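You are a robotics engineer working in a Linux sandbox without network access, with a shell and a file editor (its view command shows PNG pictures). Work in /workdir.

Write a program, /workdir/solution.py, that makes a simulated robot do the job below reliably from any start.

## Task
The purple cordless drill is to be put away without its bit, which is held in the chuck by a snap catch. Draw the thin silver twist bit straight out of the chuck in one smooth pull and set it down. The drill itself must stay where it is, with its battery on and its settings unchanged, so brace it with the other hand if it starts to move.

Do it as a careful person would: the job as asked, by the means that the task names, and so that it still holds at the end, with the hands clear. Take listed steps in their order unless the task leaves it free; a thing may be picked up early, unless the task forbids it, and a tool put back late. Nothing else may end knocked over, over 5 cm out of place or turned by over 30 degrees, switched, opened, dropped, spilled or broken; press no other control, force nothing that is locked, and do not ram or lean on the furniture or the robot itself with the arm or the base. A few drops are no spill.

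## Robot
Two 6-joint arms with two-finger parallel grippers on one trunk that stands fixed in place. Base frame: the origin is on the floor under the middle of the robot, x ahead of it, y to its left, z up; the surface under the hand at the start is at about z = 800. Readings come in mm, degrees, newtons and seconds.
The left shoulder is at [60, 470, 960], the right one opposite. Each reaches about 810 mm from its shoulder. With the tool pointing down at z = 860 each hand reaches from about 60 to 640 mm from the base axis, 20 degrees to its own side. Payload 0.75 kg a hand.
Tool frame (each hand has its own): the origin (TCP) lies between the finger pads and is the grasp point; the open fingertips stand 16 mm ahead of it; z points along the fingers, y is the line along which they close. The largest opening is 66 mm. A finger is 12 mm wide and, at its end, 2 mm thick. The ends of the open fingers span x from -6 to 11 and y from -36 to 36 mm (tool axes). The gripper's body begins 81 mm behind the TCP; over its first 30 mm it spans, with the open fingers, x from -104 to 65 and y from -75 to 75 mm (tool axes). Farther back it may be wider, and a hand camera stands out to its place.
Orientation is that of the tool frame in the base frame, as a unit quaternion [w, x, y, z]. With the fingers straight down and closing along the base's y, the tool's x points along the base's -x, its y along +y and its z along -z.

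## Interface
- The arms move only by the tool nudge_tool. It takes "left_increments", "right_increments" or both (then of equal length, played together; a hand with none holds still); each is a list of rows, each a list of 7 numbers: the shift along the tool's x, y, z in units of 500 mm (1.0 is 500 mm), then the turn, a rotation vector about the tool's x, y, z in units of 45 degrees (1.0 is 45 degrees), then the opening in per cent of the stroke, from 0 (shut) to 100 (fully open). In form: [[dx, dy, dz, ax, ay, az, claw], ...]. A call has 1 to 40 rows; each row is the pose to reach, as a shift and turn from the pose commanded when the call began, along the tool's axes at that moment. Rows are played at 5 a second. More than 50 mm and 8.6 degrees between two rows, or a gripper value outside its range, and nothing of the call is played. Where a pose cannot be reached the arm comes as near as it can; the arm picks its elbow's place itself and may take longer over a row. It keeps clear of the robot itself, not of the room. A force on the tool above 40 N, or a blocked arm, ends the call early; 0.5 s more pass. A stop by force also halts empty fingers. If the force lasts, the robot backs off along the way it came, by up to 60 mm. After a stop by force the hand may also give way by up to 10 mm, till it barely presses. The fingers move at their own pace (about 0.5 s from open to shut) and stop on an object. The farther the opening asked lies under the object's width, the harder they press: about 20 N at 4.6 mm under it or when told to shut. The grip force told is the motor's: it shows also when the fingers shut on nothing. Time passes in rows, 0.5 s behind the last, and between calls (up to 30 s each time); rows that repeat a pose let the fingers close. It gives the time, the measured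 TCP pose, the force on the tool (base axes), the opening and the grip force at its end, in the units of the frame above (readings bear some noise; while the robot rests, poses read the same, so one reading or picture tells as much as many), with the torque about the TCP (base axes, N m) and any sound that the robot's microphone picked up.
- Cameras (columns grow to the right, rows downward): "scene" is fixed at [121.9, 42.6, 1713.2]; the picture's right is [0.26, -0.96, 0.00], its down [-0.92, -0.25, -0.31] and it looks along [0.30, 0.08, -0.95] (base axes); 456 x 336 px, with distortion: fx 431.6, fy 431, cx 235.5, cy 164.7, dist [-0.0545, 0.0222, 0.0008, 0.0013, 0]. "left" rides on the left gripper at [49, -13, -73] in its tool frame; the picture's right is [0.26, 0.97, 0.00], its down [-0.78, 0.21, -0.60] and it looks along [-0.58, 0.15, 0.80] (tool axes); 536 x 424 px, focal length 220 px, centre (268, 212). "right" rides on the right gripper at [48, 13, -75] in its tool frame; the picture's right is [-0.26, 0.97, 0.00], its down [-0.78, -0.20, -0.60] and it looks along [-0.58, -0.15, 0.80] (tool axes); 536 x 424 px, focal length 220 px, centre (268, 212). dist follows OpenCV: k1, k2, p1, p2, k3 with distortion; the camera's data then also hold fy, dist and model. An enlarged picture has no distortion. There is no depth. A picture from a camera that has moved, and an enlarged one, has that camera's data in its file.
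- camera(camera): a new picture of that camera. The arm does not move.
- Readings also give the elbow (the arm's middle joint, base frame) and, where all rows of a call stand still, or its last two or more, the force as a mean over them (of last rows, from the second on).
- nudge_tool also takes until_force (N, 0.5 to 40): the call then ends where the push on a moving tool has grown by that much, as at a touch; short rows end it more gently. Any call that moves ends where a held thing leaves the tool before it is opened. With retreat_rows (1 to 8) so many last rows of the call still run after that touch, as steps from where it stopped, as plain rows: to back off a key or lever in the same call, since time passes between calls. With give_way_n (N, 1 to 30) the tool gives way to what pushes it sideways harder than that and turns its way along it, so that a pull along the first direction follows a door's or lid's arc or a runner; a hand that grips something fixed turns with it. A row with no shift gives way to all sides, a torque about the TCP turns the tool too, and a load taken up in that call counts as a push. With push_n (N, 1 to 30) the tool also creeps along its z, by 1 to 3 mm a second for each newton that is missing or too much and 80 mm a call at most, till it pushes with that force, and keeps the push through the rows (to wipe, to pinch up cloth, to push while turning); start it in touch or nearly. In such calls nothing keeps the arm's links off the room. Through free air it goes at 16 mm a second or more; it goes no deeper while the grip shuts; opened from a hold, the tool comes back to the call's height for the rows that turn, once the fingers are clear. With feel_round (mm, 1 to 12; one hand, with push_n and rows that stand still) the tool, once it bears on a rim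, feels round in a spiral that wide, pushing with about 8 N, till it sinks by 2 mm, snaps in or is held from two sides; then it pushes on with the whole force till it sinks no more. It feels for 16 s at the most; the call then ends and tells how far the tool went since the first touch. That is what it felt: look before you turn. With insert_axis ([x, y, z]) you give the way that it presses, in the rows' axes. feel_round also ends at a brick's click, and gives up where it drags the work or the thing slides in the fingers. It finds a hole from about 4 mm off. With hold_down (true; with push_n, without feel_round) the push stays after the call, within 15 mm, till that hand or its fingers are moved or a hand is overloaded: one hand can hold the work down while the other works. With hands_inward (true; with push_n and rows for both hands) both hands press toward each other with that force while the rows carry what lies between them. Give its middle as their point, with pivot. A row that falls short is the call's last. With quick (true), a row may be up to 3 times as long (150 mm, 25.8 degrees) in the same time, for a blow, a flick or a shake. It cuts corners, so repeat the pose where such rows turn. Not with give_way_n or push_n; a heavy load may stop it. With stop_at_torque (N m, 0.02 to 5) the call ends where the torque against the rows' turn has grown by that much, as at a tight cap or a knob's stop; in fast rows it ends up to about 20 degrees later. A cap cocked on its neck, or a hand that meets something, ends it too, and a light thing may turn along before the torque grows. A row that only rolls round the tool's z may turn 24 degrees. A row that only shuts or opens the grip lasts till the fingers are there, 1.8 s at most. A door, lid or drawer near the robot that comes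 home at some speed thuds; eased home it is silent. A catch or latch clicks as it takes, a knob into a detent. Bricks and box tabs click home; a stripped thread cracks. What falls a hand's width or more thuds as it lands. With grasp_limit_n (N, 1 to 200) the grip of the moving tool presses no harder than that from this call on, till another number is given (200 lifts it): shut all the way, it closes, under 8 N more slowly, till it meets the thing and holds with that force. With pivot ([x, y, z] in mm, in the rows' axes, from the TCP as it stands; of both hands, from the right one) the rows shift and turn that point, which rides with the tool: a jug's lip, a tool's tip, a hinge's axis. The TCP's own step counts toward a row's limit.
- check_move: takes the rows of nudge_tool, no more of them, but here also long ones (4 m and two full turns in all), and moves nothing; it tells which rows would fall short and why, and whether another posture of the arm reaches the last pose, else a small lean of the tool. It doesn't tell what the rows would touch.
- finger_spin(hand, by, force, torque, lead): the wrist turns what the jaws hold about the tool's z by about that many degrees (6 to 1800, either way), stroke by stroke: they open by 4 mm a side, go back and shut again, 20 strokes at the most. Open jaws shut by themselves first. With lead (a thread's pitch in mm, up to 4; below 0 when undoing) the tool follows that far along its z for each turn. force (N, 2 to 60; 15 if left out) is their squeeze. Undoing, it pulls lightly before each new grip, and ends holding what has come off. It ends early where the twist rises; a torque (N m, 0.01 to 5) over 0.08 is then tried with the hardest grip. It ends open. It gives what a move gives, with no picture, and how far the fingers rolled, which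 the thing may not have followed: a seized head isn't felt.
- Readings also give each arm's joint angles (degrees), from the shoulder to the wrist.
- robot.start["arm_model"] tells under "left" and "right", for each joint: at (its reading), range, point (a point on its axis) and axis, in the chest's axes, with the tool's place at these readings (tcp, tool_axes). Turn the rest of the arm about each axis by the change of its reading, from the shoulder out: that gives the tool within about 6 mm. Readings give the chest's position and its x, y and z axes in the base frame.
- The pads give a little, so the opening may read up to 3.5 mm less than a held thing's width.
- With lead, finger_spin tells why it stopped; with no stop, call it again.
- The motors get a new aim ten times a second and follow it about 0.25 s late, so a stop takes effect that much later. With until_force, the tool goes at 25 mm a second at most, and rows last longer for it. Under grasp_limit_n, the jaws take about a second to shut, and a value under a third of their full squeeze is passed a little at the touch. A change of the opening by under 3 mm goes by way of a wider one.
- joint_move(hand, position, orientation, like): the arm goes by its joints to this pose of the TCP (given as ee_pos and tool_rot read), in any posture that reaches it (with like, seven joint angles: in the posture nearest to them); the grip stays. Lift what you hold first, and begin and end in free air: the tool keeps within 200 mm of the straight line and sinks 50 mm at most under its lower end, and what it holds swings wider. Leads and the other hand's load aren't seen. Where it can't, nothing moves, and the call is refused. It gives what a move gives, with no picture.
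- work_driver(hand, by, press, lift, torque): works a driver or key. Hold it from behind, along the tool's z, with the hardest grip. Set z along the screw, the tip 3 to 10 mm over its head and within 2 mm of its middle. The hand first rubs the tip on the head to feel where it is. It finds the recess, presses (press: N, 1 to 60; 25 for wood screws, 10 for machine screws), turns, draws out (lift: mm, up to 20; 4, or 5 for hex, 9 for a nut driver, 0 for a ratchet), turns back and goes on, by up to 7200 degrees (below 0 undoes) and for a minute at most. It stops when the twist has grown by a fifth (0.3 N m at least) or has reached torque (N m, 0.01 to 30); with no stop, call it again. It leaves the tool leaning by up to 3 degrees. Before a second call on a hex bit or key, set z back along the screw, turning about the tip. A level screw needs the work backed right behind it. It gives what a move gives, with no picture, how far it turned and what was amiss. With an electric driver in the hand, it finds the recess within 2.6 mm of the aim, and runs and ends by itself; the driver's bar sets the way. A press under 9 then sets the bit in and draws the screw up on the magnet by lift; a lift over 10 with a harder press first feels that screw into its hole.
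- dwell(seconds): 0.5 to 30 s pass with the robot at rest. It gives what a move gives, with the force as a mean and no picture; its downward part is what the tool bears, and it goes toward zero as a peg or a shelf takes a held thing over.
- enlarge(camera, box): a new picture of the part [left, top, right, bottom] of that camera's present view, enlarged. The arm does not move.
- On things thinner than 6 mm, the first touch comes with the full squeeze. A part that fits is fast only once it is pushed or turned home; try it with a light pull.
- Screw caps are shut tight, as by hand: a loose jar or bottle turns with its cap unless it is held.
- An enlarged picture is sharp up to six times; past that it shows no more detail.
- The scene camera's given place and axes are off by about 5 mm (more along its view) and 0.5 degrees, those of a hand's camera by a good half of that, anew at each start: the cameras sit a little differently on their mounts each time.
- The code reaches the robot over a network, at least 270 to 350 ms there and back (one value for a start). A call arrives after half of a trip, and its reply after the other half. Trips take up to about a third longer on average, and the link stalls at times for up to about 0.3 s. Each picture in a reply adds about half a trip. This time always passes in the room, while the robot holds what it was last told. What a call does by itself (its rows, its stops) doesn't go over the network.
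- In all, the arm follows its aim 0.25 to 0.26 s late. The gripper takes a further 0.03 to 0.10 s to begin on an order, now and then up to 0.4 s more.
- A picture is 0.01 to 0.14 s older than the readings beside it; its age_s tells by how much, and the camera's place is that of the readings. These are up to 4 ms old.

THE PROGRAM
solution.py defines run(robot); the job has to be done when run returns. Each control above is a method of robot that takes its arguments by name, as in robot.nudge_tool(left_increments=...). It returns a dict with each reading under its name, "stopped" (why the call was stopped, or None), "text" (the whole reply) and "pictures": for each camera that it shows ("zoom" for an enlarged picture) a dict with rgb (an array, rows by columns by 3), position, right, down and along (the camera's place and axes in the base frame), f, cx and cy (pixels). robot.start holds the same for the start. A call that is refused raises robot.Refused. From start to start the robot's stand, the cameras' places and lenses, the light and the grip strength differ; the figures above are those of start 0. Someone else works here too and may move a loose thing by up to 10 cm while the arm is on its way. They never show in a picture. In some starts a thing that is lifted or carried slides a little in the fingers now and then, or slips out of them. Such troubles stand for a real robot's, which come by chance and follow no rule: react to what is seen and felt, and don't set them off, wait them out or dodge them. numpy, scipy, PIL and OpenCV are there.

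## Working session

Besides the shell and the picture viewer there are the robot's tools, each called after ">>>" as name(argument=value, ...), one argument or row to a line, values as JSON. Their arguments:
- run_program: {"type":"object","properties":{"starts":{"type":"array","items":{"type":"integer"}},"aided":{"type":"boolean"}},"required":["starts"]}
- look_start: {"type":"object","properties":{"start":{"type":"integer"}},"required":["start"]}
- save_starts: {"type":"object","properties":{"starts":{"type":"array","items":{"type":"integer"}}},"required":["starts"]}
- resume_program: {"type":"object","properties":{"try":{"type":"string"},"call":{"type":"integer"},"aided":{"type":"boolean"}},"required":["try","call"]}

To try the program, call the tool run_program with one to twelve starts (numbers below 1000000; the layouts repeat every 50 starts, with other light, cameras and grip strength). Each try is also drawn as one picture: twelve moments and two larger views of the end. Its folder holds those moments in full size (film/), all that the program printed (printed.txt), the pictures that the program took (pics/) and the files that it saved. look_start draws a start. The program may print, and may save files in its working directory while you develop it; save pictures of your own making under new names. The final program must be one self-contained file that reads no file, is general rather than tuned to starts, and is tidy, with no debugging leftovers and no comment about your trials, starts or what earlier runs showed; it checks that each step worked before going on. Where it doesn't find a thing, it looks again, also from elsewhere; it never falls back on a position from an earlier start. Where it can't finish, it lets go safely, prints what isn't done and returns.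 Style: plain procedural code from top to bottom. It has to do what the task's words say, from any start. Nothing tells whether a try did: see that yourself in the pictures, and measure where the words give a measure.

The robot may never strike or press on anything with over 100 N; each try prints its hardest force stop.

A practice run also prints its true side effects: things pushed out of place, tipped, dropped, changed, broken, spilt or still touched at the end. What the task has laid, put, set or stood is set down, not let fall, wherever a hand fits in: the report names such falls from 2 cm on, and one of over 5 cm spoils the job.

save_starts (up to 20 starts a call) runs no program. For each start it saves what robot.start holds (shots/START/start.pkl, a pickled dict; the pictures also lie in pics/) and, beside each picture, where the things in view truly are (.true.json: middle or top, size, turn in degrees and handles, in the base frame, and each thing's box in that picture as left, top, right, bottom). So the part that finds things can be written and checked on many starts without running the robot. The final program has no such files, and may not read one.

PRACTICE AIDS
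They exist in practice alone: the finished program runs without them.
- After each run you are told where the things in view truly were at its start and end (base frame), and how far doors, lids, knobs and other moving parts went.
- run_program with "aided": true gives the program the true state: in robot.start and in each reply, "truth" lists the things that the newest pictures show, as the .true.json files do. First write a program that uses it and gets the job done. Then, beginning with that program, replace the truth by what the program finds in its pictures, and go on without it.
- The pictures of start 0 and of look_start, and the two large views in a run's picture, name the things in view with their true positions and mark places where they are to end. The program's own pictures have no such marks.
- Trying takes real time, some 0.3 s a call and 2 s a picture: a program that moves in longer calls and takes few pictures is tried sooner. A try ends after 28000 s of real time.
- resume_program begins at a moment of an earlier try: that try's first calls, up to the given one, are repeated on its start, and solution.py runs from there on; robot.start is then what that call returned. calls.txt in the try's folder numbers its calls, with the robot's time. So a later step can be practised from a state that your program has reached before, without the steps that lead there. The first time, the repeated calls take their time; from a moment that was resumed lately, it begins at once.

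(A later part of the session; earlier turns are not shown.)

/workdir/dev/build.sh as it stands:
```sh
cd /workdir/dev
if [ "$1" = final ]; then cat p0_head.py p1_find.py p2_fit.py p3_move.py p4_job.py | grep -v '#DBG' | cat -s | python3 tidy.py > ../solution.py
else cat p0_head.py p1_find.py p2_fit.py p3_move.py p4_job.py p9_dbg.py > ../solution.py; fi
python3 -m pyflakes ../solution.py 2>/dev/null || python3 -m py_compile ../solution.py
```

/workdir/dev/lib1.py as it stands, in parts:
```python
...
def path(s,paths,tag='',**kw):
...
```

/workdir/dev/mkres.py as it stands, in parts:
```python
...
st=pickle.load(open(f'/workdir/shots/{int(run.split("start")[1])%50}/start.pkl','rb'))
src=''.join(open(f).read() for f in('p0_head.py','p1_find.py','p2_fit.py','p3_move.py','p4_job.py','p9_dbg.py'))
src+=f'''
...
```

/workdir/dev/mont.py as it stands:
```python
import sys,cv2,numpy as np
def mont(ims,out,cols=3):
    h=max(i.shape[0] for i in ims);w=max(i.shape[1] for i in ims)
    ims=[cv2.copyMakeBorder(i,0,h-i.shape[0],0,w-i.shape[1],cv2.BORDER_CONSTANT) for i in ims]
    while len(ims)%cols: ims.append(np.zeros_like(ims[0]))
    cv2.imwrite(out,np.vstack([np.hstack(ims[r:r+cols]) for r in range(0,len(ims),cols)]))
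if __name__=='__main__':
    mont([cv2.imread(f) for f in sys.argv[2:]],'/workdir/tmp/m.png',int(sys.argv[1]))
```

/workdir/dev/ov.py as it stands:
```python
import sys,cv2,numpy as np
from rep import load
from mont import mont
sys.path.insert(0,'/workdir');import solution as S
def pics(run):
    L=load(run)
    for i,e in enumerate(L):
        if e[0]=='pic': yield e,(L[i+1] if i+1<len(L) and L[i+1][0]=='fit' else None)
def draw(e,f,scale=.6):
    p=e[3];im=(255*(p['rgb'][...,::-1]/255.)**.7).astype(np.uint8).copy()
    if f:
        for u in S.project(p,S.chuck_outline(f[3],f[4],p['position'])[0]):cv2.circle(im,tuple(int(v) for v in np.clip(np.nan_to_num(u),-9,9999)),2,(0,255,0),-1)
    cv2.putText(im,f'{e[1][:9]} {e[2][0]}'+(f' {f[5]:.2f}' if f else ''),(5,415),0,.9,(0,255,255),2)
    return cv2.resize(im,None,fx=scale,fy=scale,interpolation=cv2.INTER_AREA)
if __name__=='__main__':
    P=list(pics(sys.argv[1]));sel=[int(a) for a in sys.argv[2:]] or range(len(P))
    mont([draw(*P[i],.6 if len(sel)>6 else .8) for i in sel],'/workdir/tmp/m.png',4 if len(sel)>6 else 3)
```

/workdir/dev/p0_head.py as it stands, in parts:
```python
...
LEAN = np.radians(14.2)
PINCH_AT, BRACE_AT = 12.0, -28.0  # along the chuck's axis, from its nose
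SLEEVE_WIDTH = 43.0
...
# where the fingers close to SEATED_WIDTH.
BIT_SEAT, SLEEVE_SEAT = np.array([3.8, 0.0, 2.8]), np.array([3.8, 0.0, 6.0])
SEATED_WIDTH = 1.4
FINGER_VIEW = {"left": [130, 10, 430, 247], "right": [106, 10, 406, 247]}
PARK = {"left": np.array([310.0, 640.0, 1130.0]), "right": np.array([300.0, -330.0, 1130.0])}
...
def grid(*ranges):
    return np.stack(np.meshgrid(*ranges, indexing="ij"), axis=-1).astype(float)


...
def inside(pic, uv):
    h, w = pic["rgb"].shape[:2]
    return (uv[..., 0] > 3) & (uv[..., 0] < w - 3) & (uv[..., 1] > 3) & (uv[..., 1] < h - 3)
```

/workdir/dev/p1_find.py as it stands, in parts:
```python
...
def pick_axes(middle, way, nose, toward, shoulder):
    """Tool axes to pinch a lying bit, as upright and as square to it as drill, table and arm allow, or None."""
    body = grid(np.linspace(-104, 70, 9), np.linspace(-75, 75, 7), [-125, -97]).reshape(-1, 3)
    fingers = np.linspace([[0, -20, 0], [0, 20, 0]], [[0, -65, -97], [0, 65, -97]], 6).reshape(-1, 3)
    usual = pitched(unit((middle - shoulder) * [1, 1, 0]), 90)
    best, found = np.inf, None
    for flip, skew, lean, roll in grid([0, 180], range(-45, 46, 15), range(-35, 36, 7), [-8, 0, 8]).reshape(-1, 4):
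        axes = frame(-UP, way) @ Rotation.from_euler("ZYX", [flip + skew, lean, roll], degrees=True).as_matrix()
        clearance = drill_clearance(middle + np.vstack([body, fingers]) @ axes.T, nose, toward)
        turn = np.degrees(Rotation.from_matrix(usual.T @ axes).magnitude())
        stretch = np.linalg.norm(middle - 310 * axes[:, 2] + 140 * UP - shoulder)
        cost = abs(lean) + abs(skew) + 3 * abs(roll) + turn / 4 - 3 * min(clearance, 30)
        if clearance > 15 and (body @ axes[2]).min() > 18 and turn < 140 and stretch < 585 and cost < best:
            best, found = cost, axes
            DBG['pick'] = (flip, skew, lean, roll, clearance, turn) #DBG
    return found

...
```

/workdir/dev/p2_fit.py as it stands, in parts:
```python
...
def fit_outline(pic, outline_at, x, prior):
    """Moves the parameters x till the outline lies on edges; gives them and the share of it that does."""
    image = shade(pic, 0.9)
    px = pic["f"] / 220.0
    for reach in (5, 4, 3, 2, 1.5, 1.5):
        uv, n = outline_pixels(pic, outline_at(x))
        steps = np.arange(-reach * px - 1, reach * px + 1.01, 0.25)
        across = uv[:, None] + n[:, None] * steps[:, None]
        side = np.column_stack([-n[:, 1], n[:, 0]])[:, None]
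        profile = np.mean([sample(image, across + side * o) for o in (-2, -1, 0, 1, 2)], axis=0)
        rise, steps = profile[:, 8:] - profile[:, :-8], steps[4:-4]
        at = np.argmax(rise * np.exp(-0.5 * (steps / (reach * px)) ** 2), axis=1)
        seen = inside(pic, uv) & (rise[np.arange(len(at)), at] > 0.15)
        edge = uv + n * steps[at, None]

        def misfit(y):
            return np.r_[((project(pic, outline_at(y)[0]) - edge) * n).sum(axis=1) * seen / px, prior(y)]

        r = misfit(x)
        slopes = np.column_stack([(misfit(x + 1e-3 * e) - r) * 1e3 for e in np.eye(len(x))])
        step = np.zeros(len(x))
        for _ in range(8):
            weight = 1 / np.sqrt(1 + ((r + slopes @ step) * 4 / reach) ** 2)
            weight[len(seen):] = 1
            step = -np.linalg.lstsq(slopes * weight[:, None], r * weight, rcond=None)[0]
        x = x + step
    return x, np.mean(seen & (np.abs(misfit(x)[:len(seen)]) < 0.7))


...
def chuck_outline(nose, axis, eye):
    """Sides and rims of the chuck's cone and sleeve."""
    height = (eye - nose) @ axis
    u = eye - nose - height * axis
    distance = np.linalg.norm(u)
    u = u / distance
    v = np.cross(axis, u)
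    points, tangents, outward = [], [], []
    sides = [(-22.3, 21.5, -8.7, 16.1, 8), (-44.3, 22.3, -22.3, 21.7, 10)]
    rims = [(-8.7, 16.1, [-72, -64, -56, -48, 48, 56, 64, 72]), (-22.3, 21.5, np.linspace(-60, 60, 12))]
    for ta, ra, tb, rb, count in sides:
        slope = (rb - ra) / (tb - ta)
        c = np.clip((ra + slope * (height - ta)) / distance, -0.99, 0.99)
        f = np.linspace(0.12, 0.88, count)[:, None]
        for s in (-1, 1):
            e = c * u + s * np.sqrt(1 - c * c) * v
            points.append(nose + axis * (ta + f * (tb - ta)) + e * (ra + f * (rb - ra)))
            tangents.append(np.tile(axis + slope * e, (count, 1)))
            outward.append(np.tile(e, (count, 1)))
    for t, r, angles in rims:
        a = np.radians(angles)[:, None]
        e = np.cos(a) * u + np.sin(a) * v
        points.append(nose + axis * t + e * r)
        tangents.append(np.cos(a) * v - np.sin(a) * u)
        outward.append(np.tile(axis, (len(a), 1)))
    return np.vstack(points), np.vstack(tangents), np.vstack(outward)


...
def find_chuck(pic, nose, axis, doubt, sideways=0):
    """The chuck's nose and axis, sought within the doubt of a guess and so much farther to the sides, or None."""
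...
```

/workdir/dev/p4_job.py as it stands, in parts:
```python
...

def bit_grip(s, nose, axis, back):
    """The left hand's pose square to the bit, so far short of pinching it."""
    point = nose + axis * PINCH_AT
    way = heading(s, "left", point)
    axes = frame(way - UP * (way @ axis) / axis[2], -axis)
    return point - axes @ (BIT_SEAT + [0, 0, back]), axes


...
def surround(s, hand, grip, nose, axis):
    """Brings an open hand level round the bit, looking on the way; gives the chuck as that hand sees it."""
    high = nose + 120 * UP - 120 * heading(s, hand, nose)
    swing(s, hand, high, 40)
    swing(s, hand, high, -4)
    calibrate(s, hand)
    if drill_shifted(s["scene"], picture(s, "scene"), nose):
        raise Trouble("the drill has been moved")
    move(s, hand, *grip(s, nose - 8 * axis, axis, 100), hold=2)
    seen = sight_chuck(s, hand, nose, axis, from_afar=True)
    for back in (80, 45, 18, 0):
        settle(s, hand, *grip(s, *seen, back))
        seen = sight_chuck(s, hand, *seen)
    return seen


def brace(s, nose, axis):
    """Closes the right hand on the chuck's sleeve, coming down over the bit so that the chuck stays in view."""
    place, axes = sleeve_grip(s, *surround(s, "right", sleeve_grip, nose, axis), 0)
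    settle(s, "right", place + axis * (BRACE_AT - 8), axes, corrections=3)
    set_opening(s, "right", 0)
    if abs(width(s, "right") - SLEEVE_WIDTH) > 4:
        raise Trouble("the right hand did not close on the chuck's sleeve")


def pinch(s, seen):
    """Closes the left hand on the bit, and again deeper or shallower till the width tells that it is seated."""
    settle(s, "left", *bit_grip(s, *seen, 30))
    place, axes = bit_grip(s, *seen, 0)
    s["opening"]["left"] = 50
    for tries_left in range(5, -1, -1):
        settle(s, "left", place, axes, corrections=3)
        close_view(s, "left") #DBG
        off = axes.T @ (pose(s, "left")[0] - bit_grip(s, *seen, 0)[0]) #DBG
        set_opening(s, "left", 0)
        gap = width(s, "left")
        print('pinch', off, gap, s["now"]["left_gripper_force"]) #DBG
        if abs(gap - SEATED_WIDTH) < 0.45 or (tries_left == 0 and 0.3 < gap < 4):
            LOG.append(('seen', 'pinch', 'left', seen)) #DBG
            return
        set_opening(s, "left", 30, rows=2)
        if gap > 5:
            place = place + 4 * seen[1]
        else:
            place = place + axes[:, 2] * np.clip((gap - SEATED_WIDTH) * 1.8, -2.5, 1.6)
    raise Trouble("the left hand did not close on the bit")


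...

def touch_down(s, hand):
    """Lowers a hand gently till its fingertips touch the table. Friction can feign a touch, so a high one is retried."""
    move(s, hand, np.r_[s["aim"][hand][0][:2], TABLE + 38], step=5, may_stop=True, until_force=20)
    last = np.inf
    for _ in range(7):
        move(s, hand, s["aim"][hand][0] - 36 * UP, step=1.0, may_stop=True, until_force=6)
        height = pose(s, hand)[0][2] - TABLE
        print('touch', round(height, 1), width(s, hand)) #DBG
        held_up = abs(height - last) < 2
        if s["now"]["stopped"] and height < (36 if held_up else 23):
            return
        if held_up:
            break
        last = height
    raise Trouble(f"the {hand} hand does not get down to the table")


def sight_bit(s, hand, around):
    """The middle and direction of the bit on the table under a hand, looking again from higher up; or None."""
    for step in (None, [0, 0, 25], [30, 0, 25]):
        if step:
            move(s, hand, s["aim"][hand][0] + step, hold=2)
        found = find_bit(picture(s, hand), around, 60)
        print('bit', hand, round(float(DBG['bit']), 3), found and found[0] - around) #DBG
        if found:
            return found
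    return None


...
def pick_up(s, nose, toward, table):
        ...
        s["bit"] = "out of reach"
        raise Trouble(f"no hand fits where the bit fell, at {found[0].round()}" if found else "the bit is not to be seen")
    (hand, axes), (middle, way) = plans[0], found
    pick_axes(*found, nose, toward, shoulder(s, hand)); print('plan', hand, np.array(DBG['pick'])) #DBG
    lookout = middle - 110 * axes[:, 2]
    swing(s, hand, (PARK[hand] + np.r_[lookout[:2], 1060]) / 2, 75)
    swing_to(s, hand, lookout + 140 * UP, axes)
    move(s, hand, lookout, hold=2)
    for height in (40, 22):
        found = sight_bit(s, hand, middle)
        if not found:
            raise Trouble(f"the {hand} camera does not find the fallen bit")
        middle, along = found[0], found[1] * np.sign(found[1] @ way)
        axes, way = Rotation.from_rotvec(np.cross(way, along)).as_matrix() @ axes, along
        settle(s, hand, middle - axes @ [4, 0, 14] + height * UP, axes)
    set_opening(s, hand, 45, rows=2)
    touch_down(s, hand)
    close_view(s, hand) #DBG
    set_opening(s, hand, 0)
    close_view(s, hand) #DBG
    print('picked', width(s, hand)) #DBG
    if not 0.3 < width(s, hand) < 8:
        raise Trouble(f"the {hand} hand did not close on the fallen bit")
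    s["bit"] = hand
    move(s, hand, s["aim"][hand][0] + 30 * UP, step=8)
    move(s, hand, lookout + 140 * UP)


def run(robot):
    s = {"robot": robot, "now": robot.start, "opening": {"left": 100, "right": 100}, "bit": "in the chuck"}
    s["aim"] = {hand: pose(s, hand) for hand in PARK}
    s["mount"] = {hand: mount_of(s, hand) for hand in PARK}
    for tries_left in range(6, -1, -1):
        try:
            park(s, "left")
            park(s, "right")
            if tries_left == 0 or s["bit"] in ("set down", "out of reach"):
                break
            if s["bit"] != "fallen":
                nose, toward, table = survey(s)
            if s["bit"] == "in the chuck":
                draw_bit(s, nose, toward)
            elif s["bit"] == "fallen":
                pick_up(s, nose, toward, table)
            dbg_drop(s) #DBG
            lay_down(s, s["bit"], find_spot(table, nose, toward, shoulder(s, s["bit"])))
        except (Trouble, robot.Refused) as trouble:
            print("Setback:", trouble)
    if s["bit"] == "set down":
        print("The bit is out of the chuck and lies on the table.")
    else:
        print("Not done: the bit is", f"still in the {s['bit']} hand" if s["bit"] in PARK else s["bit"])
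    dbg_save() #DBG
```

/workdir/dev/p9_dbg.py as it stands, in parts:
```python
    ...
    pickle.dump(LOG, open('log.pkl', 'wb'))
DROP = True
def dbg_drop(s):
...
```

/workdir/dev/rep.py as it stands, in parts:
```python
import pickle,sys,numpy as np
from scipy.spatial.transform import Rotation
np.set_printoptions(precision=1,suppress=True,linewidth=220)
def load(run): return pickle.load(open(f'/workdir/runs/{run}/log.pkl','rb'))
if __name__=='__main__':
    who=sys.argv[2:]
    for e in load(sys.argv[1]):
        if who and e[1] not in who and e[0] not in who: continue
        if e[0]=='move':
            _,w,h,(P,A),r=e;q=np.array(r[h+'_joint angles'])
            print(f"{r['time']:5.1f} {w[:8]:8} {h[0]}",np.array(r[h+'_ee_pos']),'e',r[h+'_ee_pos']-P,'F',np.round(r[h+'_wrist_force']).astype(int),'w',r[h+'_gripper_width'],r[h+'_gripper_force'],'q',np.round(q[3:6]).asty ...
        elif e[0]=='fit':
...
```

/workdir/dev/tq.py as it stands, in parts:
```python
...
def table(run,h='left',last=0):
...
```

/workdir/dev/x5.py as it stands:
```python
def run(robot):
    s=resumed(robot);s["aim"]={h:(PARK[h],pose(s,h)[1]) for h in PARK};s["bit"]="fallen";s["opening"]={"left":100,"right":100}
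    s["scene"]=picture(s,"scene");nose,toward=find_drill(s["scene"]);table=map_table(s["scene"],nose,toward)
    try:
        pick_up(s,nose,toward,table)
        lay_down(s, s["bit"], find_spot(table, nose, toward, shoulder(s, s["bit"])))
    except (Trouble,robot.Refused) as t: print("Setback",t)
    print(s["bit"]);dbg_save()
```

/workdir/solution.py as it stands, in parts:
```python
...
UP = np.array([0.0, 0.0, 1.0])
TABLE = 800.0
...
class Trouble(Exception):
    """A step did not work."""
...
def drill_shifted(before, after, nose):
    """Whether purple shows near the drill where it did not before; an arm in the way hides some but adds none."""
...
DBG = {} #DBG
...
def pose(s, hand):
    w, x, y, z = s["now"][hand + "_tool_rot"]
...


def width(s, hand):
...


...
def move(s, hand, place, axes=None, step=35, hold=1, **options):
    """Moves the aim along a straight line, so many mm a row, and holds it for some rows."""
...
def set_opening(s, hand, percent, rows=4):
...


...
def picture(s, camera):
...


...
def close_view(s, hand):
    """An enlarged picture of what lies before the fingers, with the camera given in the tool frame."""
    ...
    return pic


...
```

>>> resume_program(
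  try="042_start6",
  call=57,
)

```text
start 6: the program ran to its end; ended at 126 s after 18 calls; force stops 0; side effects: none; picture: runs/046_start6/film.png
truly, at the start (base frame, mm): drill chuck middle [416.0, 90.0, 963.0], turned to -0.0 degrees (shut 0.0, open 360.0); twist bit middle [416.0, 100.0, 1001.0], turned -92.0 degrees; drill clutch ring middle [415.0, 83.0, 933.0], turned to 300.0 degrees (shut 0.0, open 300.0); drill trigger middle [416.0, 121.0, 897.0], slid to -0.0 (shut 0.0, open 8.0); drill battery middle [420.0, 239.0, 859.0], turned -92.0 degrees; drill gear switch middle [414.0, 37.0, 898.0], slid to 0.0 (shut 0.0, open 10.0); cordless drill middle [415.0, 123.0, 862.0], turned -92.0 degrees; guitar tone knob middle [570.0, -133.0, 853.0], turned to 150.0 degrees (shut 0.0, open 300.0); guitar volume knob middle [598.0, -149.0, 853.0], turned to 0.0 degrees (shut 0.0, open 300.0)
truly, at the end (base frame, mm): drill chuck middle [416.0, 90.0, 963.0], turned to -0.2 degrees (shut 0.0, open 360.0); twist bit middle [312.0, 219.0, 802.0], turned -173.0 degrees; drill battery middle [420.0, 239.0, 859.0], turned -92.0 degrees; cordless drill middle [415.0, 123.0, 862.0], turned -92.0 degrees; drill trigger middle [417.0, 121.0, 897.0], slid to -0.0 (shut 0.0, open 8.0); drill clutch ring middle [416.0, 82.0, 933.0], turned to 300.0 degrees (shut 0.0, open 300.0); drill gear switch middle [414.0, 36.0, 898.0], slid to 0.0 (shut 0.0, open 10.0); hex key middle [681.0, 179.0, 806.0], turned -90.0 degrees; ash test board middle [590.0, 470.0, 821.0], turned 0.0 degrees; parts tray middle [722.0, 224.0, 820.0], turned -93.0 degrees; guitar tone knob middle [570.0, -133.0, 853.0], turned to 150.0 degrees (shut 0.0, open 300.0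); guitar volume knob middle [598.0, -149.0, 853.0], turned to 0.0 degrees (shut 0.0, open 300.0)
truly, parts that move: drill chuck turns from 0 (shut) to 360 (open) degrees: -0 at the start, -0.2 to -0 on the way, -0.2 at the end; drill clutch ring turns from 0 (shut) to 300 (open) degrees: 300 at the start, 300 to 300 on the way, 300 at the end; drill trigger slides from 0 (shut) to 8 (open) mm: -0 at the start, -0 to -0 on the way, -0 at the end; drill gear switch slides from 0 (shut) to 10 (open) mm: 0 at the start, 0 to 0 on the way, 0 at the end; guitar tone knob turns from 0 (shut) to 300 (open) degrees: 150 at the start, 150 to 150 on the way, 150 at the end; guitar volume knob turns from 0 (shut) to 300 (open) degrees: 0 at the start, 0 to 0 on the way, 0 at the end; battery latch turns from 0 (shut) to 10 (open) degrees: -0 at the start, -0 to -0 on the way, -0 at the end; drill direction switch slides from -4 (shut) to 4 (open) mm: -4 at the start, -4 to -4 on the way, -4 at the end
seek 0.082 (array([324.3, 206. , 802. ]), array([-0.1,  1. ,  0. ]))
plan left [ 0.  45.  35.   0.  28.5 89.8]
bit left 0.11 [-17.4  -6.4   0. ]
bit left 0.097 [-0.5  4.5  0. ]
touch 30.4 30.1
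touch 28.1 30.1
touch 24.9 30.1
touch 24.9 30.1
picked 0.0
Setback the left hand did not close on the fallen bit
fallen
```

>>> resume_program(
  try="042_start14",
  call=55,
)

```text
start 14: the program ran to its end; ended at 139 s after 27 calls; force stops 0; side effects: none; picture: runs/047_start14/film.png
truly, at the start (base frame, mm): drill chuck middle [465.0, 40.0, 963.0], turned to -0.0 degrees (shut 0.0, open 360.0); drill clutch ring middle [465.0, 33.0, 933.0], turned to 300.0 degrees (shut 0.0, open 300.0); drill gear switch middle [464.0, -13.0, 898.0], slid to 0.0 (shut 0.0, open 10.0); drill trigger middle [466.0, 71.0, 897.0], slid to -0.0 (shut 0.0, open 8.0); cordless drill middle [465.0, 73.0, 862.0], turned -92.0 degrees; sanding block middle [580.0, 560.0, 815.0], turned -10.0 degrees; drill battery middle [470.0, 189.0, 859.0], turned -92.0 degrees; guitar tone knob middle [620.0, -183.0, 853.0], turned to 150.0 degrees (shut 0.0, open 300.0); yellow felt pad middle [670.0, 640.0, 823.0], turned -90.0 degrees
truly, at the end (base frame, mm): drill chuck middle [465.0, 40.0, 963.0], turned to 0.5 degrees (shut 0.0, open 360.0); twist bit middle [349.0, 302.0, 802.0], turned -126.0 degrees; drill battery middle [470.0, 189.0, 859.0], turned -92.0 degrees; drill trigger middle [466.0, 70.0, 897.0], slid to -0.0 (shut 0.0, open 8.0); cordless drill middle [465.0, 72.0, 862.0], turned -92.0 degrees; drill direction switch middle [470.0, 49.0, 887.0], slid to -4.0 (shut -4.0, open 4.0); drill clutch ring middle [465.0, 32.0, 933.0], turned to 300.0 degrees (shut 0.0, open 300.0); ash test board middle [640.0, 420.0, 821.0], turned 0.0 degrees; drill gear switch middle [464.0, -14.0, 898.0], slid to 0.0 (shut 0.0, open 10.0); sanding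 block middle [580.0, 560.0, 815.0], turned -10.0 degrees; hex key middle [731.0, 129.0, 806.0], turned -90.0 degrees; parts tray middle [772.0, 174.0, 820.0], turned -93.0 degrees; guitar tone knob middle [620.0, -183.0, 853.0], turned to 150.0 degrees (shut 0.0, open 300.0)
truly, parts that move: drill chuck turns from 0 (shut) to 360 (open) degrees: -0 at the start, -0 to 0.5 on the way, 0.5 at the end; drill clutch ring turns from 0 (shut) to 300 (open) degrees: 300 at the start, 300 to 300 on the way, 300 at the end; drill gear switch slides from 0 (shut) to 10 (open) mm: 0 at the start, 0 to 0 on the way, 0 at the end; drill trigger slides from 0 (shut) to 8 (open) mm: -0 at the start, -0 to -0 on the way, -0 at the end; guitar tone knob turns from 0 (shut) to 300 (open) degrees: 150 at the start, 150 to 150 on the way, 150 at the end; battery latch turns from 0 (shut) to 10 (open) degrees: -0 at the start, -0 to -0 on the way, -0 at the end; drill direction switch slides from -4 (shut) to 4 (open) mm: -4 at the start, -4 to -4 on the way, -4 at the end
seek 0.099 (array([392.4, 236.7, 802. ]), array([-0.3,  1. ,  0. ]))
plan left [  0.  -15.  -35.    0.   21.2  41.1]
bit left 0.103 [ 9.2 -2.8  0. ]
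bit left 0.113 [-7.   5.3  0. ]
touch 21.3 29.7
picked 2.9
touch 20.6 2.9
bit left 0.138 [-11.1  -3.7   2. ]
set down
```

```bash
cd /workdir/dev; python3 rep.py 046_start6 | cut -c1-135; python3 rep.py 047_start14 | cut -c1-135 | head -14; python3 - <<'E'
import cv2,glob
from mont import mont
ims=[]
for r in ('046_start6','047_start14'):
    F=sorted(glob.glob(f'/workdir/runs/{r}/pics/*.png'));F=[f for f in F if 'scene' not in f][1:5]
    ims+=[cv2.resize(cv2.imread(f),(322,254)) for f in F]
mont(ims,'/workdir/tmp/m.png',4)
E
```

```text
100.0 pick_up  l [ 295.9  400.  1091.1] e [-1.4  1.5 -3.9] F [ -8   3 -10] w 65.9 0.0 q [114   0  82] 
102.2 pick_up  l [ 284.5  159.6 1027.4] e [-0.1  2.6 -4.7] F [-5 16 -6] w 65.9 0.0 q [ 84 -30 100] 
104.3 pick_up  l [283.7 158.8 889.4] e [-0.9  1.8 -2.7] F [-1 -1  5] w 65.9 0.1 q [ 98 -30  79] 
107.6 pick_up  l [299.2 188.2 853.4] e [-1.4 -0.8 -0.5] F [ 0 -3  6] w 65.9 0.0 q [106 -33  71] 
110.2 pick_up  l [299.  195.6 832.7] e [-1.7 -0.5 -1. ] F [ 0 -2  6] w 65.9 0.1 q [108 -34  68] 
111.7 set_open l [299.4 195.4 832. ] e [-1.3 -0.7 -1.7] F [ 1 -3  4] w 30.1 0.0 q [108 -34  67] 
113.0 touch_do l [299.2 196.3 832.3] e [-1.5  0.2 -5.7] F [ 1 -3 -1] w 30.1 0.0 q [108 -34  68] 
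115.6 touch_do l [299.5 195.5 830.4] e [0. 0. 0.] F [ 0  1 -1] w 30.1 0.1 q [108 -34  67] stopped in row 8 (left hand): the force on th
118.5 touch_do l [299.7 195.4 828.1] e [0. 0. 0.] F [-1  2 -1] w 30.1 0.1 q [108 -35  67] stopped in row 10 (left hand): the force on t
121.5 touch_do l [299.8 195.1 824.9] e [0. 0. 0.] F [-2  4 -1] w 30.1 0.2 q [108 -35  66] stopped in row 11 (left hand): the force on t
123.0 touch_do l [299.8 195.1 824.9] e [0. 0. 0.] F [0 2 1] w 30.1 0.0 q [108 -35  66] stopped in row 3 (left hand): the force on the t
125.4 set_open l [299.3 195.1 824.8] e [-0.5  0.  -0.1] F [-2  6 -1] w 0.0 25.7 q [108 -34  66] 
 94.6 pick_up  l [ 332.6  466.5 1090.9] e [-1.4  1.7 -4.1] F [-8  0 -8] w 65.7 0.0 q [110   0  81] 
 96.2 pick_up  l [ 357.8  292.3 1031.7] e [-0.2  2.6 -0.4] F [1 2 7] w 65.7 0.1 q [122  26  52] 
 98.3 pick_up  l [357.1 289.9 891.6] e [-0.9  0.2 -0.5] F [2 2 8] w 65.7 0.0 q [139  52  26] 
102.0 pick_up  l [394.3 241.5 851.3] e [-5.4  4.  -5. ] F [-8  6  5] w 65.7 0.1 q [131  61  17] 
104.5 pick_up  l [397.4 239.7 841.8] e [ 0.3  0.6 -0.9] F [2 1 5] w 65.7 0.0 q [131  72  15] 
105.9 set_open l [396.8 240.3 840.9] e [-0.3  1.2 -1.8] F [3 1 2] w 29.7 0.1 q [131  72  15] 
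107.2 touch_do l [396.9 240.  837.7] e [-0.2  0.9 -0.3] F [2 1 4] w 29.7 0.1 q [131  76  15] 
112.0 touch_do l [397.5 238.6 821.3] e [0. 0. 0.] F [ 0 -1  0] w 29.7 0.1 q [132  90  14] stopped in row 20 (left hand): the force on t
114.5 set_open l [397.1 238.4 821. ] e [-0.4 -0.2 -0.3] F [-2  2  1] w 2.9 33.2 q [132  88  14] 
116.8 pick_up  l [393.2 241.6 840.2] e [ -4.3   3.  -11.1] F [ 1 -1 -8] w 2.9 32.9 q [131  66  15] 
119.0 pick_up  l [ 355.4  290.2 1022.5] e [-2.6  0.5 -9.6] F [ 3 -3 -9] w 2.9 33.2 q [124  24  48] 
120.6 lay_down l [352.1 299.3 966.4] e [-2.3  2.3 -3.6] F [-10   7  -4] w 2.9 32.9 q [121   0  55] 
122.3 lay_down l [353.6 296.9 909.9] e [-0.8 -0.1 -0.1] F [1 0 6] w 2.9 33.1 q [127   0  43] 
126.4 touch_do l [354.5 297.  838.3] e [ 0.1 -0.   0.3] F [ 1 -1  7] w 2.9 32.8 q [132   0  28] 
```

View /workdir/tmp/m.png

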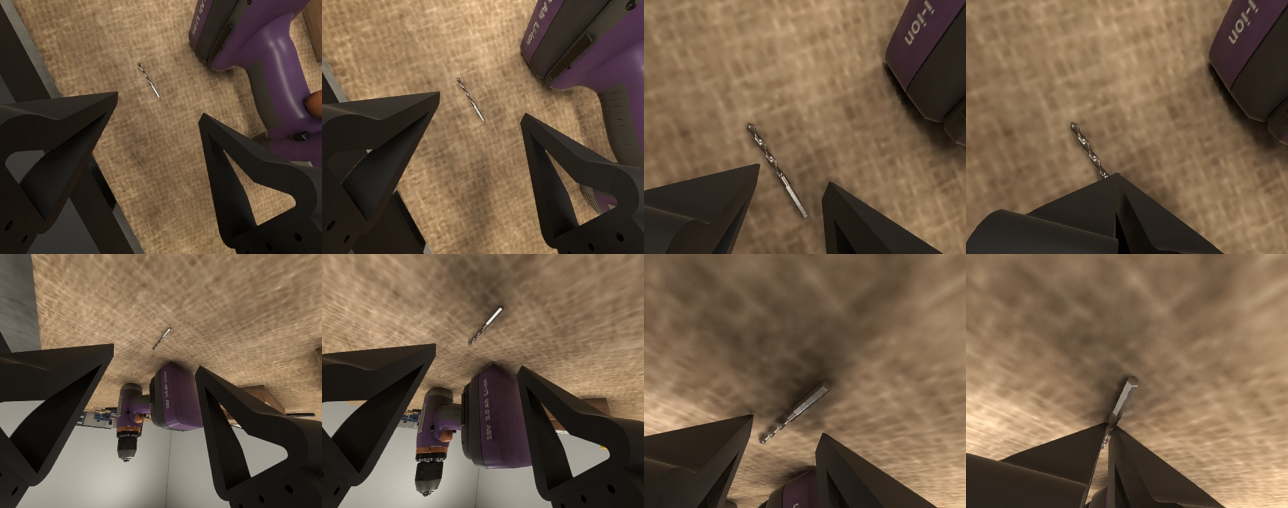

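```bash
cd /workdir/dev; python3 - <<'E'
p=open('p4_job.py').read()
a=p.index('def touch_down');b=p.index('def sight_bit')
p=p[:a]+'''def touch_down(s, hand):
    """Lowers a hand gently till its fingertips touch the table.

    The joints' friction can feign a light touch, so one that comes too high is tried again more firmly.
    """
    place = s["aim"][hand][0]
    if place[2] > TABLE + 50:
        move(s, hand, np.r_[place[:2], TABLE + 38], step=5, may_stop=True, until_force=20)
    last = np.inf
    for force in (6, 13, 13, 15, 15):
        move(s, hand, s["aim"][hand][0] - 38 * UP, step=1.0, may_stop=True, until_force=force)
        height = pose(s, hand)[0][2] - TABLE
        print('touch', round(height, 1), width(s, hand)) #DBG
        if s["now"]["stopped"] and height < (36 if abs(height - last) < 2 else 22):
            return
        last = height
    raise Trouble(f"the {hand} hand does not get down to the table")


'''+p[b:]
p=p.replace("for height in (40, 22):","for height in (45, 26):")
open('p4_job.py','w').write(p)
E
python3 mkres.py 042_start6 pull x5.py; python3 -m py_compile ../solution.py
```

```text
(no output)
```

>>> resume_program(
  try="042_start6",
  call=57,
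)

```text
start 6: the program ran to its end; ended at 119 s after 14 calls; force stops 0; side effects: drill bit is still touched; picture: runs/048_start6/film.png
truly, at the start (base frame, mm): drill chuck middle [416.0, 90.0, 963.0], turned to -0.0 degrees (shut 0.0, open 360.0); twist bit middle [416.0, 100.0, 1001.0], turned -92.0 degrees; drill clutch ring middle [415.0, 83.0, 933.0], turned to 300.0 degrees (shut 0.0, open 300.0); drill trigger middle [416.0, 121.0, 897.0], slid to -0.0 (shut 0.0, open 8.0); drill battery middle [420.0, 239.0, 859.0], turned -92.0 degrees; drill gear switch middle [414.0, 37.0, 898.0], slid to 0.0 (shut 0.0, open 10.0); cordless drill middle [415.0, 123.0, 862.0], turned -92.0 degrees; guitar tone knob middle [570.0, -133.0, 853.0], turned to 150.0 degrees (shut 0.0, open 300.0); guitar volume knob middle [598.0, -149.0, 853.0], turned to 0.0 degrees (shut 0.0, open 300.0)
truly, at the end (base frame, mm): drill chuck middle [416.0, 90.0, 963.0], turned to -0.2 degrees (shut 0.0, open 360.0); twist bit middle [313.0, 220.0, 802.0], turned 156.0 degrees; drill battery middle [420.0, 239.0, 859.0], turned -92.0 degrees; cordless drill middle [415.0, 123.0, 862.0], turned -92.0 degrees; drill trigger middle [417.0, 121.0, 897.0], slid to -0.0 (shut 0.0, open 8.0); drill clutch ring middle [416.0, 82.0, 933.0], turned to 300.0 degrees (shut 0.0, open 300.0); drill gear switch middle [414.0, 36.0, 898.0], slid to 0.0 (shut 0.0, open 10.0); hex key middle [681.0, 179.0, 806.0], turned -90.0 degrees; ash test board middle [590.0, 470.0, 821.0], turned 0.0 degrees; parts tray middle [722.0, 224.0, 820.0], turned -93.0 degrees; guitar tone knob middle [570.0, -133.0, 853.0], turned to 150.0 degrees (shut 0.0, open 300.0); guitar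 volume knob middle [598.0, -149.0, 853.0], turned to 0.0 degrees (shut 0.0, open 300.0)
truly, parts that move: drill chuck turns from 0 (shut) to 360 (open) degrees: -0 at the start, -0.2 to -0 on the way, -0.2 at the end; drill clutch ring turns from 0 (shut) to 300 (open) degrees: 300 at the start, 300 to 300 on the way, 300 at the end; drill trigger slides from 0 (shut) to 8 (open) mm: -0 at the start, -0 to -0 on the way, -0 at the end; drill gear switch slides from 0 (shut) to 10 (open) mm: 0 at the start, 0 to 0 on the way, 0 at the end; guitar tone knob turns from 0 (shut) to 300 (open) degrees: 150 at the start, 150 to 150 on the way, 150 at the end; guitar volume knob turns from 0 (shut) to 300 (open) degrees: 0 at the start, 0 to 0 on the way, 0 at the end; battery latch turns from 0 (shut) to 10 (open) degrees: -0 at the start, -0 to -0 on the way, -0 at the end; drill direction switch slides from -4 (shut) to 4 (open) mm: -4 at the start, -4 to -4 on the way, -4 at the end
seek 0.082 (array([324.3, 206. , 802. ]), array([-0.1,  1. ,  0. ]))
plan left [ 0.  45.  35.   0.  28.5 89.8]
bit left 0.103 [-17.4  -6.4   0. ]
bit left 0.098 [-0.3  3.   0. ]
touch 11.2 29.9
picked 0.0
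Setback the left hand did not close on the fallen bit
fallen
```

```bash
cd /workdir/dev; python3 - <<'E'
p=open('p4_job.py').read()
a=p.index('''    set_opening(s, hand, 45, rows=2)
    touch_down''');b=p.index('''    s["bit"] = hand
''')
p=p[:a]+'''    set_opening(s, hand, 45, rows=2)
    touch_down(s, hand)
    for tries_left in range(2, -1, -1):
        move(s, hand, s["aim"][hand][0] - 4 * UP, hold=0)
        set_opening(s, hand, 0)
        close_view(s, hand) #DBG
        print('picked', width(s, hand), pose(s, hand)[0][2]) #DBG
        if 0.3 < width(s, hand) < 8:
            break
        if tries_left == 0:
            raise Trouble(f"the {hand} hand did not close on the fallen bit")
        set_opening(s, hand, 35, rows=2)
'''+p[b:]
open('p4_job.py','w').write(p)
E
cp ../runs/048_start6/pics/$(ls ../runs/048_start6/pics | grep zoom.png | tail -1) ../tmp/m1.png
python3 mkres.py 042_start6 pull x5.py; python3 -m py_compile ../solution.py
```

```text
(no output)
```

View /workdir/tmp/m1.png

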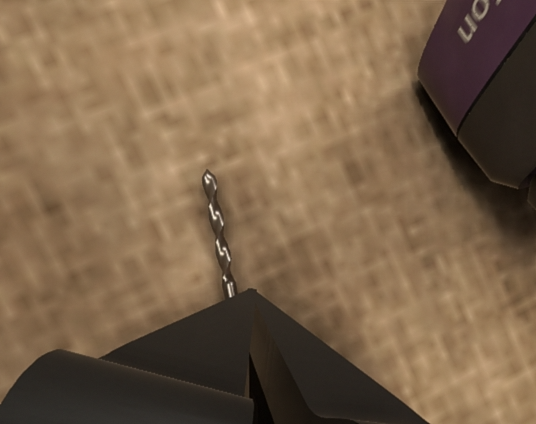

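>>> resume_program(
  try="042_start6",
  call=57,
)

```text
start 6: the program ran to its end; ended at 135 s after 20 calls; force stops 0; side effects: none; picture: runs/049_start6/film.png
truly, at the start (base frame, mm): drill chuck middle [416.0, 90.0, 963.0], turned to -0.0 degrees (shut 0.0, open 360.0); twist bit middle [416.0, 100.0, 1001.0], turned -92.0 degrees; drill clutch ring middle [415.0, 83.0, 933.0], turned to 300.0 degrees (shut 0.0, open 300.0); drill trigger middle [416.0, 121.0, 897.0], slid to -0.0 (shut 0.0, open 8.0); drill battery middle [420.0, 239.0, 859.0], turned -92.0 degrees; drill gear switch middle [414.0, 37.0, 898.0], slid to 0.0 (shut 0.0, open 10.0); cordless drill middle [415.0, 123.0, 862.0], turned -92.0 degrees; guitar tone knob middle [570.0, -133.0, 853.0], turned to 150.0 degrees (shut 0.0, open 300.0); guitar volume knob middle [598.0, -149.0, 853.0], turned to 0.0 degrees (shut 0.0, open 300.0)
truly, at the end (base frame, mm): drill chuck middle [416.0, 90.0, 963.0], turned to -0.2 degrees (shut 0.0, open 360.0); twist bit middle [313.0, 360.0, 802.0], turned -105.0 degrees; drill battery middle [420.0, 239.0, 859.0], turned -92.0 degrees; drill trigger middle [417.0, 121.0, 897.0], slid to -0.0 (shut 0.0, open 8.0); cordless drill middle [415.0, 123.0, 862.0], turned -92.0 degrees; ash test board middle [590.0, 470.0, 821.0], turned 0.0 degrees; drill clutch ring middle [416.0, 82.0, 933.0], turned to 300.0 degrees (shut 0.0, open 300.0); sanding block middle [530.0, 610.0, 815.0], turned -10.0 degrees; drill gear switch middle [414.0, 36.0, 898.0], slid to 0.0 (shut 0.0, open 10.0); hex key middle [681.0, 179.0, 806.0], turned -90.0 degrees; parts tray middle [722.0, 224.0, 820.0], turned -93.0 degrees; guitar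 tone knob middle [570.0, -133.0, 853.0], turned to 150.0 degrees (shut 0.0, open 300.0); guitar volume knob middle [598.0, -149.0, 853.0], turned to 0.0 degrees (shut 0.0, open 300.0)
truly, parts that move: drill chuck turns from 0 (shut) to 360 (open) degrees: -0 at the start, -0.2 to -0 on the way, -0.2 at the end; drill clutch ring turns from 0 (shut) to 300 (open) degrees: 300 at the start, 300 to 300 on the way, 300 at the end; drill trigger slides from 0 (shut) to 8 (open) mm: -0 at the start, -0 to -0 on the way, -0 at the end; drill gear switch slides from 0 (shut) to 10 (open) mm: 0 at the start, 0 to 0 on the way, 0 at the end; guitar tone knob turns from 0 (shut) to 300 (open) degrees: 150 at the start, 150 to 150 on the way, 150 at the end; guitar volume knob turns from 0 (shut) to 300 (open) degrees: 0 at the start, 0 to 0 on the way, 0 at the end; battery latch turns from 0 (shut) to 10 (open) degrees: -0 at the start, -0 to -0 on the way, -0 at the end; drill direction switch slides from -4 (shut) to 4 (open) mm: -4 at the start, -4 to -4 on the way, -4 at the end
seek 0.082 (array([324.3, 206. , 802. ]), array([-0.1,  1. ,  0. ]))
plan left [ 0.  45.  35.   0.  28.5 89.8]
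bit left 0.117 [-17.6  -4.9   0. ]
bit left 0.095 [-0.2  1.5  0. ]
touch 11.2 29.9
picked 2.6 811.1
STOP touch_down stopped in row 12 (left hand): the held thing left the tool; the commanded pose is now the
Setback the bit slipped out of the fingers
fallen
```

```bash
cd /workdir/dev; python3 - <<'E'
p=open('p1_find.py').read()
p=p.replace("range(-35, 36, 7)","range(-35, 1, 7)").replace(" and (body @ axes[2]).min() > 18","")
p=p.replace("as upright and as square to it as drill, table and arm allow","as upright and as square to it as the drill and the arm's reach allow")
p=p.replace('''    body = grid(np.linspace(-104, 70, 9), np.linspace(-75, 75, 7), [-125, -97]).reshape(-1, 3)
    fingers = np.linspace([[0, -20, 0], [0, 20, 0]], [[0, -65, -97], [0, 65, -97]], 6).reshape(-1, 3)
''','''    body = grid(np.linspace(-104, 70, 9), np.linspace(-75, 75, 7), [-125, -97]).reshape(-1, 3)
    fingers = np.linspace([[0, -20, 0], [0, 20, 0]], [[0, -65, -97], [0, 65, -97]], 6).reshape(-1, 3)
''')
open('p1_find.py','w').write(p)
E
sh build.sh; python3 - <<'E'
import ov
from mont import mont
ims=[]
for r in ('037_start7','037_start18','037_start15'):
    for e,f in ov.pics(r):
        if f and f[5]<.8: ims.append(ov.draw(e,f,.6));print(r,e[2],round(f[5],2),f[3].round(1),(f[3]-f[7]).round(1))
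mont(ims,'/workdir/tmp/m.png',4)
E
```

```text
037_start7 left 0.64 [17.8  0.5 27.2] [1.3 1.6 5.2]
037_start7 left 0.66 [ 9.2 -0.5 38.8] [1.8 1.6 4.3]
037_start7 right 0.64 [29.8  3.2 48.2] [1.4 0.4 0.7]
037_start7 right 0.68 [27.6  3.5 26.4] [ 2.   0.3 -0.2]
037_start18 left 0.61 [28.4  0.1 19.7] [ 0.7 -1.   0.6]
037_start18 left 0.75 [23.8  0.3 30.8] [ 0.3 -0.5  0.7]
037_start18 left 0.68 [18.  -0.3  5.9] [ 1.2 -1.1 -0.1]
037_start15 left 0.73 [34.9 -0.9 44.4] [ 1.6 -4.   0.3]
```

View /workdir/tmp/m.png

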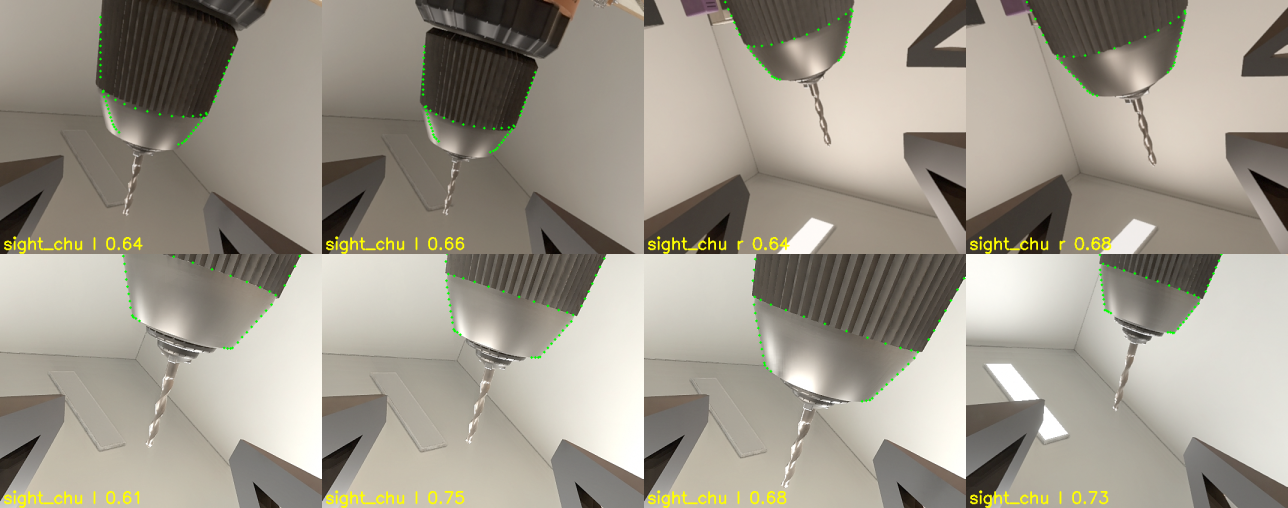

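```bash
cd /workdir/dev; cat > tf2.py <<'E'
import sys,glob,os,numpy as np,time
from rep import load
sys.path.insert(0,'/workdir');import solution as S
from multiprocessing import Pool
def one(run):
    L=load(run);out={'left':[],'right':[]}
    for i,e in enumerate(L):
        if e[0]=='fit' and L[i-1][0]=='pic':
            r=S.find_chuck(L[i-1][3],e[7],e[8],*((35,80) if e[9]>=30 else (15,)));n,a,sh,c=S.DBG['fit']
            d=np.linalg.norm(n-e[3])
            out[e[2]].append(f'{n[0]:3.0f}/{sh:.2f}{"" if r else "X"}'+(f'({(n-e[3])[2]:+.1f})' if d>.8 else ''))
    return run[4:]+' L '+' '.join(out['left'])+'   R '+' '.join(out['right'])
if __name__=='__main__':
    R=[os.path.basename(p) for a in sys.argv[1:] for p in sorted(glob.glob(f'/workdir/runs/{a}*'))]
    with Pool(4) as p: print('\n'.join(p.map(one,R)))
E
python3 - <<'E'
p=open('p2_fit.py').read()
p=p.replace('''        seen = inside(pic, uv) & (rise[np.arange(len(at)), at] > 0.15)
''','''        strength = rise[np.arange(len(at)), at] * inside(pic, uv)
        seen = strength > 0.15
''')
p=p.replace('''            weight[len(seen):] = 1
''','''            weight[:len(seen)] *= np.clip(strength, 0.3, 1)
            weight[len(seen):] = 1
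''')
p=p.replace('''    return x, np.mean(seen & (np.abs(misfit(x)[:len(seen)]) < 0.7))
''','''    fitting = seen & (np.abs(misfit(x)[:len(seen)]) < 0.7)
    return x, fitting.sum() / max(inside(pic, uv).sum(), 0.7 * len(seen))
''')
p=p.replace("sides = [(-22.3, 21.5, -8.7, 16.1, 8), (-44.3, 22.3, -22.3, 21.7, 10)]","sides = [(-22.3, 21.5, -8.7, 16.1, 6), (-44.3, 22.3, -22.3, 21.7, 13)]")
open('p2_fit.py','w').write(p)
E
sh build.sh; python3 tf2.py 037 042; python3 tf.py 036 037| grep -e fingers -e REJ | awk '{printf "%s ", ($1=="fingers")? $NF : "REJ:"$(NF-5)}'
```

```text
start11 L  -8/1.00   0/0.97  32/1.00  17/0.91  14/0.93   R  13/1.00   6/1.00   8/1.00   9/0.88  10/0.84
start12 L  14/0.97  16/0.93  14/0.90  14/0.90  16/0.96   R -10/0.98  -3/1.00  20/0.98  12/0.98  12/0.89
start13 L  19/0.97  13/0.93  13/0.91  15/0.89  14/0.93   R  -1/0.95   7/0.98  11/0.98  12/0.95  12/0.86
start14 L -15/0.86(-5.9)  -3/1.00  34/1.00  19/0.91  16/0.93   R  -5/0.98   7/1.00  12/1.00  12/0.95  10/0.88
start15 L -20/0.98  -1/0.91  35/0.96  18/0.89  16/0.89   R -10/0.98   8/1.00  11/1.00  12/0.93  11/0.90
start16 L  10/1.00  15/0.95  16/0.93  15/0.86  15/0.93   R  -5/0.98   5/1.00  12/1.00  10/0.95  11/0.81
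start18 L  -3/0.84   1/0.91  18/0.92  28/0.76  24/0.95  18/0.84   R -17/0.95   2/0.95  22/0.96  12/0.96  11/0.84
start19 L  12/0.97  15/0.97  15/0.91  14/0.93  15/0.98   R   3/0.98   7/1.00  11/1.00  11/0.90  11/0.86
start27 L  15/0.96   9/0.93  16/0.93  15/0.88  17/0.84   R   0/0.98   9/0.98  10/1.00  10/0.91  10/0.86
start6 L  -3/0.84(-5.4)  -2/0.95  30/0.92  18/0.88  16/0.84   R  12/0.93   5/0.95  10/0.95  10/0.86  10/0.84
start7 L   2/0.83  10/0.86  21/0.84  16/0.78(-5.0)   8/0.78(-3.6)   6/0.88(-1.8)   R -13/0.90 -12/0.91  30/0.81  14/0.93  28/0.86  11/0.91
start9 L   9/1.00  15/0.98  15/0.93  15/0.85  15/0.83   R  -8/0.98   8/1.00  11/1.00  13/0.93  12/0.90
start14 L -15/0.86(-5.6)  -3/1.00  34/1.00  18/0.89  17/0.91   R  -5/0.97   6/1.00  14/1.00  12/0.95  11/0.88
start16 L  10/0.98  14/0.97  16/0.93  16/0.88  15/0.96   R  -5/0.98   4/1.00  13/1.00  10/0.95  11/0.83
start6 L  -4/0.83(-4.3)  -0/0.95  29/0.94  19/0.88  15/0.88   R  12/0.93   6/0.95   9/0.93  10/0.88  11/0.82
start9 L   8/1.00  16/0.96  15/0.93  14/0.85  15/0.85   R  -8/0.95   6/1.00  15/1.00  11/0.91  12/0.90
0.98 0.85 1.00 0.87 1.00 0.89 1.00 REJ:0.26 REJ:0.26 REJ:0.50 0.98 REJ:0.28 REJ:0.24 REJ:0.26 1.00 0.92 0.85 0.82 1.00 0.85 1.00 0.83 1.00 0.92 1.00 0.87 0.96 0.91 1.00 0.96 0.89 0.89 1.00 0.91 0.80 0.76 1.00 0.94 1.00 0.94 1.00 0.94 0.98 0.96 
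```

```bash
cd /workdir/dev; python3 - <<'E'
p=open('p4_job.py').read()
p=p.replace('''    if drill_shifted(s["scene"], picture(s, "scene"), nose):
        raise Trouble("the drill has been moved")
''','''    check_drill(s, nose)
''')
p=p.replace('''def bit_grip(''','''def check_drill(s, nose):
    if drill_shifted(s["scene"], picture(s, "scene"), nose):
        raise Trouble("the drill is not where it was")


def bit_grip(''',1)
p=p.replace('''    brace(s, nose, axis)
    pinch(s, seen)''','''    brace(s, nose, axis)
    check_drill(s, nose)
    pinch(s, seen)''')
p=p.replace("abs(gap - SEATED_WIDTH) < 0.45","abs(gap - SEATED_WIDTH) < 0.42")
p=p.replace('''    if s["bit"] == "set down":
        print("The bit is out of the chuck and lies on the table.")
    else:
        print("Not done: the bit is", f"still in the {s['bit']} hand" if s["bit"] in PARK else s["bit"])
''','''    if s["bit"] != "set down":
        print("Not done: the bit is", f"still in the {s['bit']} hand" if s["bit"] in PARK else s["bit"])
    elif drill_shifted(s["scene"], picture(s, "scene"), nose):
        print("Not done: the bit lies on the table, but the drill has not stayed where it was")
    else:
        print("Done: the bit lies on the table and the drill is where it was")
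''')
open('p4_job.py','w').write(p)
p=open('p0_head.py').read()
p=p.replace("SEATED_WIDTH = 1.4","SEATED_WIDTH = 1.3").replace("[3.8, 0.0, 2.8]","[3.8, 0.0, 2.6]").replace("PINCH_AT, BRACE_AT = 12.0","PINCH_AT, BRACE_AT = 13.0")
open('p0_head.py','w').write(p)
E
cat > tidy.py <<'E'
import sys,re
t=sys.stdin.read()
t=re.sub(r'\n{2,}','\n\n',t)
t=re.sub(r'\n\n(?=def |class )','\n\n\n',t)
t=re.sub(r'\n+((?:# [^\n]*\n)+)\n+(?=def )',r'\n\n\n\1\n',t)
sys.stdout.write(t.rstrip()+'\n')
E
sed -i 's/^DROP = True/DROP = False/' p9_dbg.py; sh build.sh final; wc ../solution.py; awk 'length>120{print FILENAME":"NR": "length}' ../solution.py; grep -n -i -e dbg -e LOG\\b ../solution.py; sh build.sh; sed -n '/^def park/,$p' p4_job.py | grep -v '#DBG' | sed -n '1,400p' | wc -l
```

```text
  826  5382 37707 ../solution.py
../solution.py:218: 121
../solution.py:774: 122
149:    top = np.log(cv2.GaussianBlur(sample(pic["rgb"].astype(np.float32), uv), (0, 0), 1.5) + 8)
185:    red, green, blue = np.moveaxis(np.log(cv2.GaussianBlur(pic["rgb"].astype(np.float32), (0, 0), 0.6) + 20), 2, 0)
247
```

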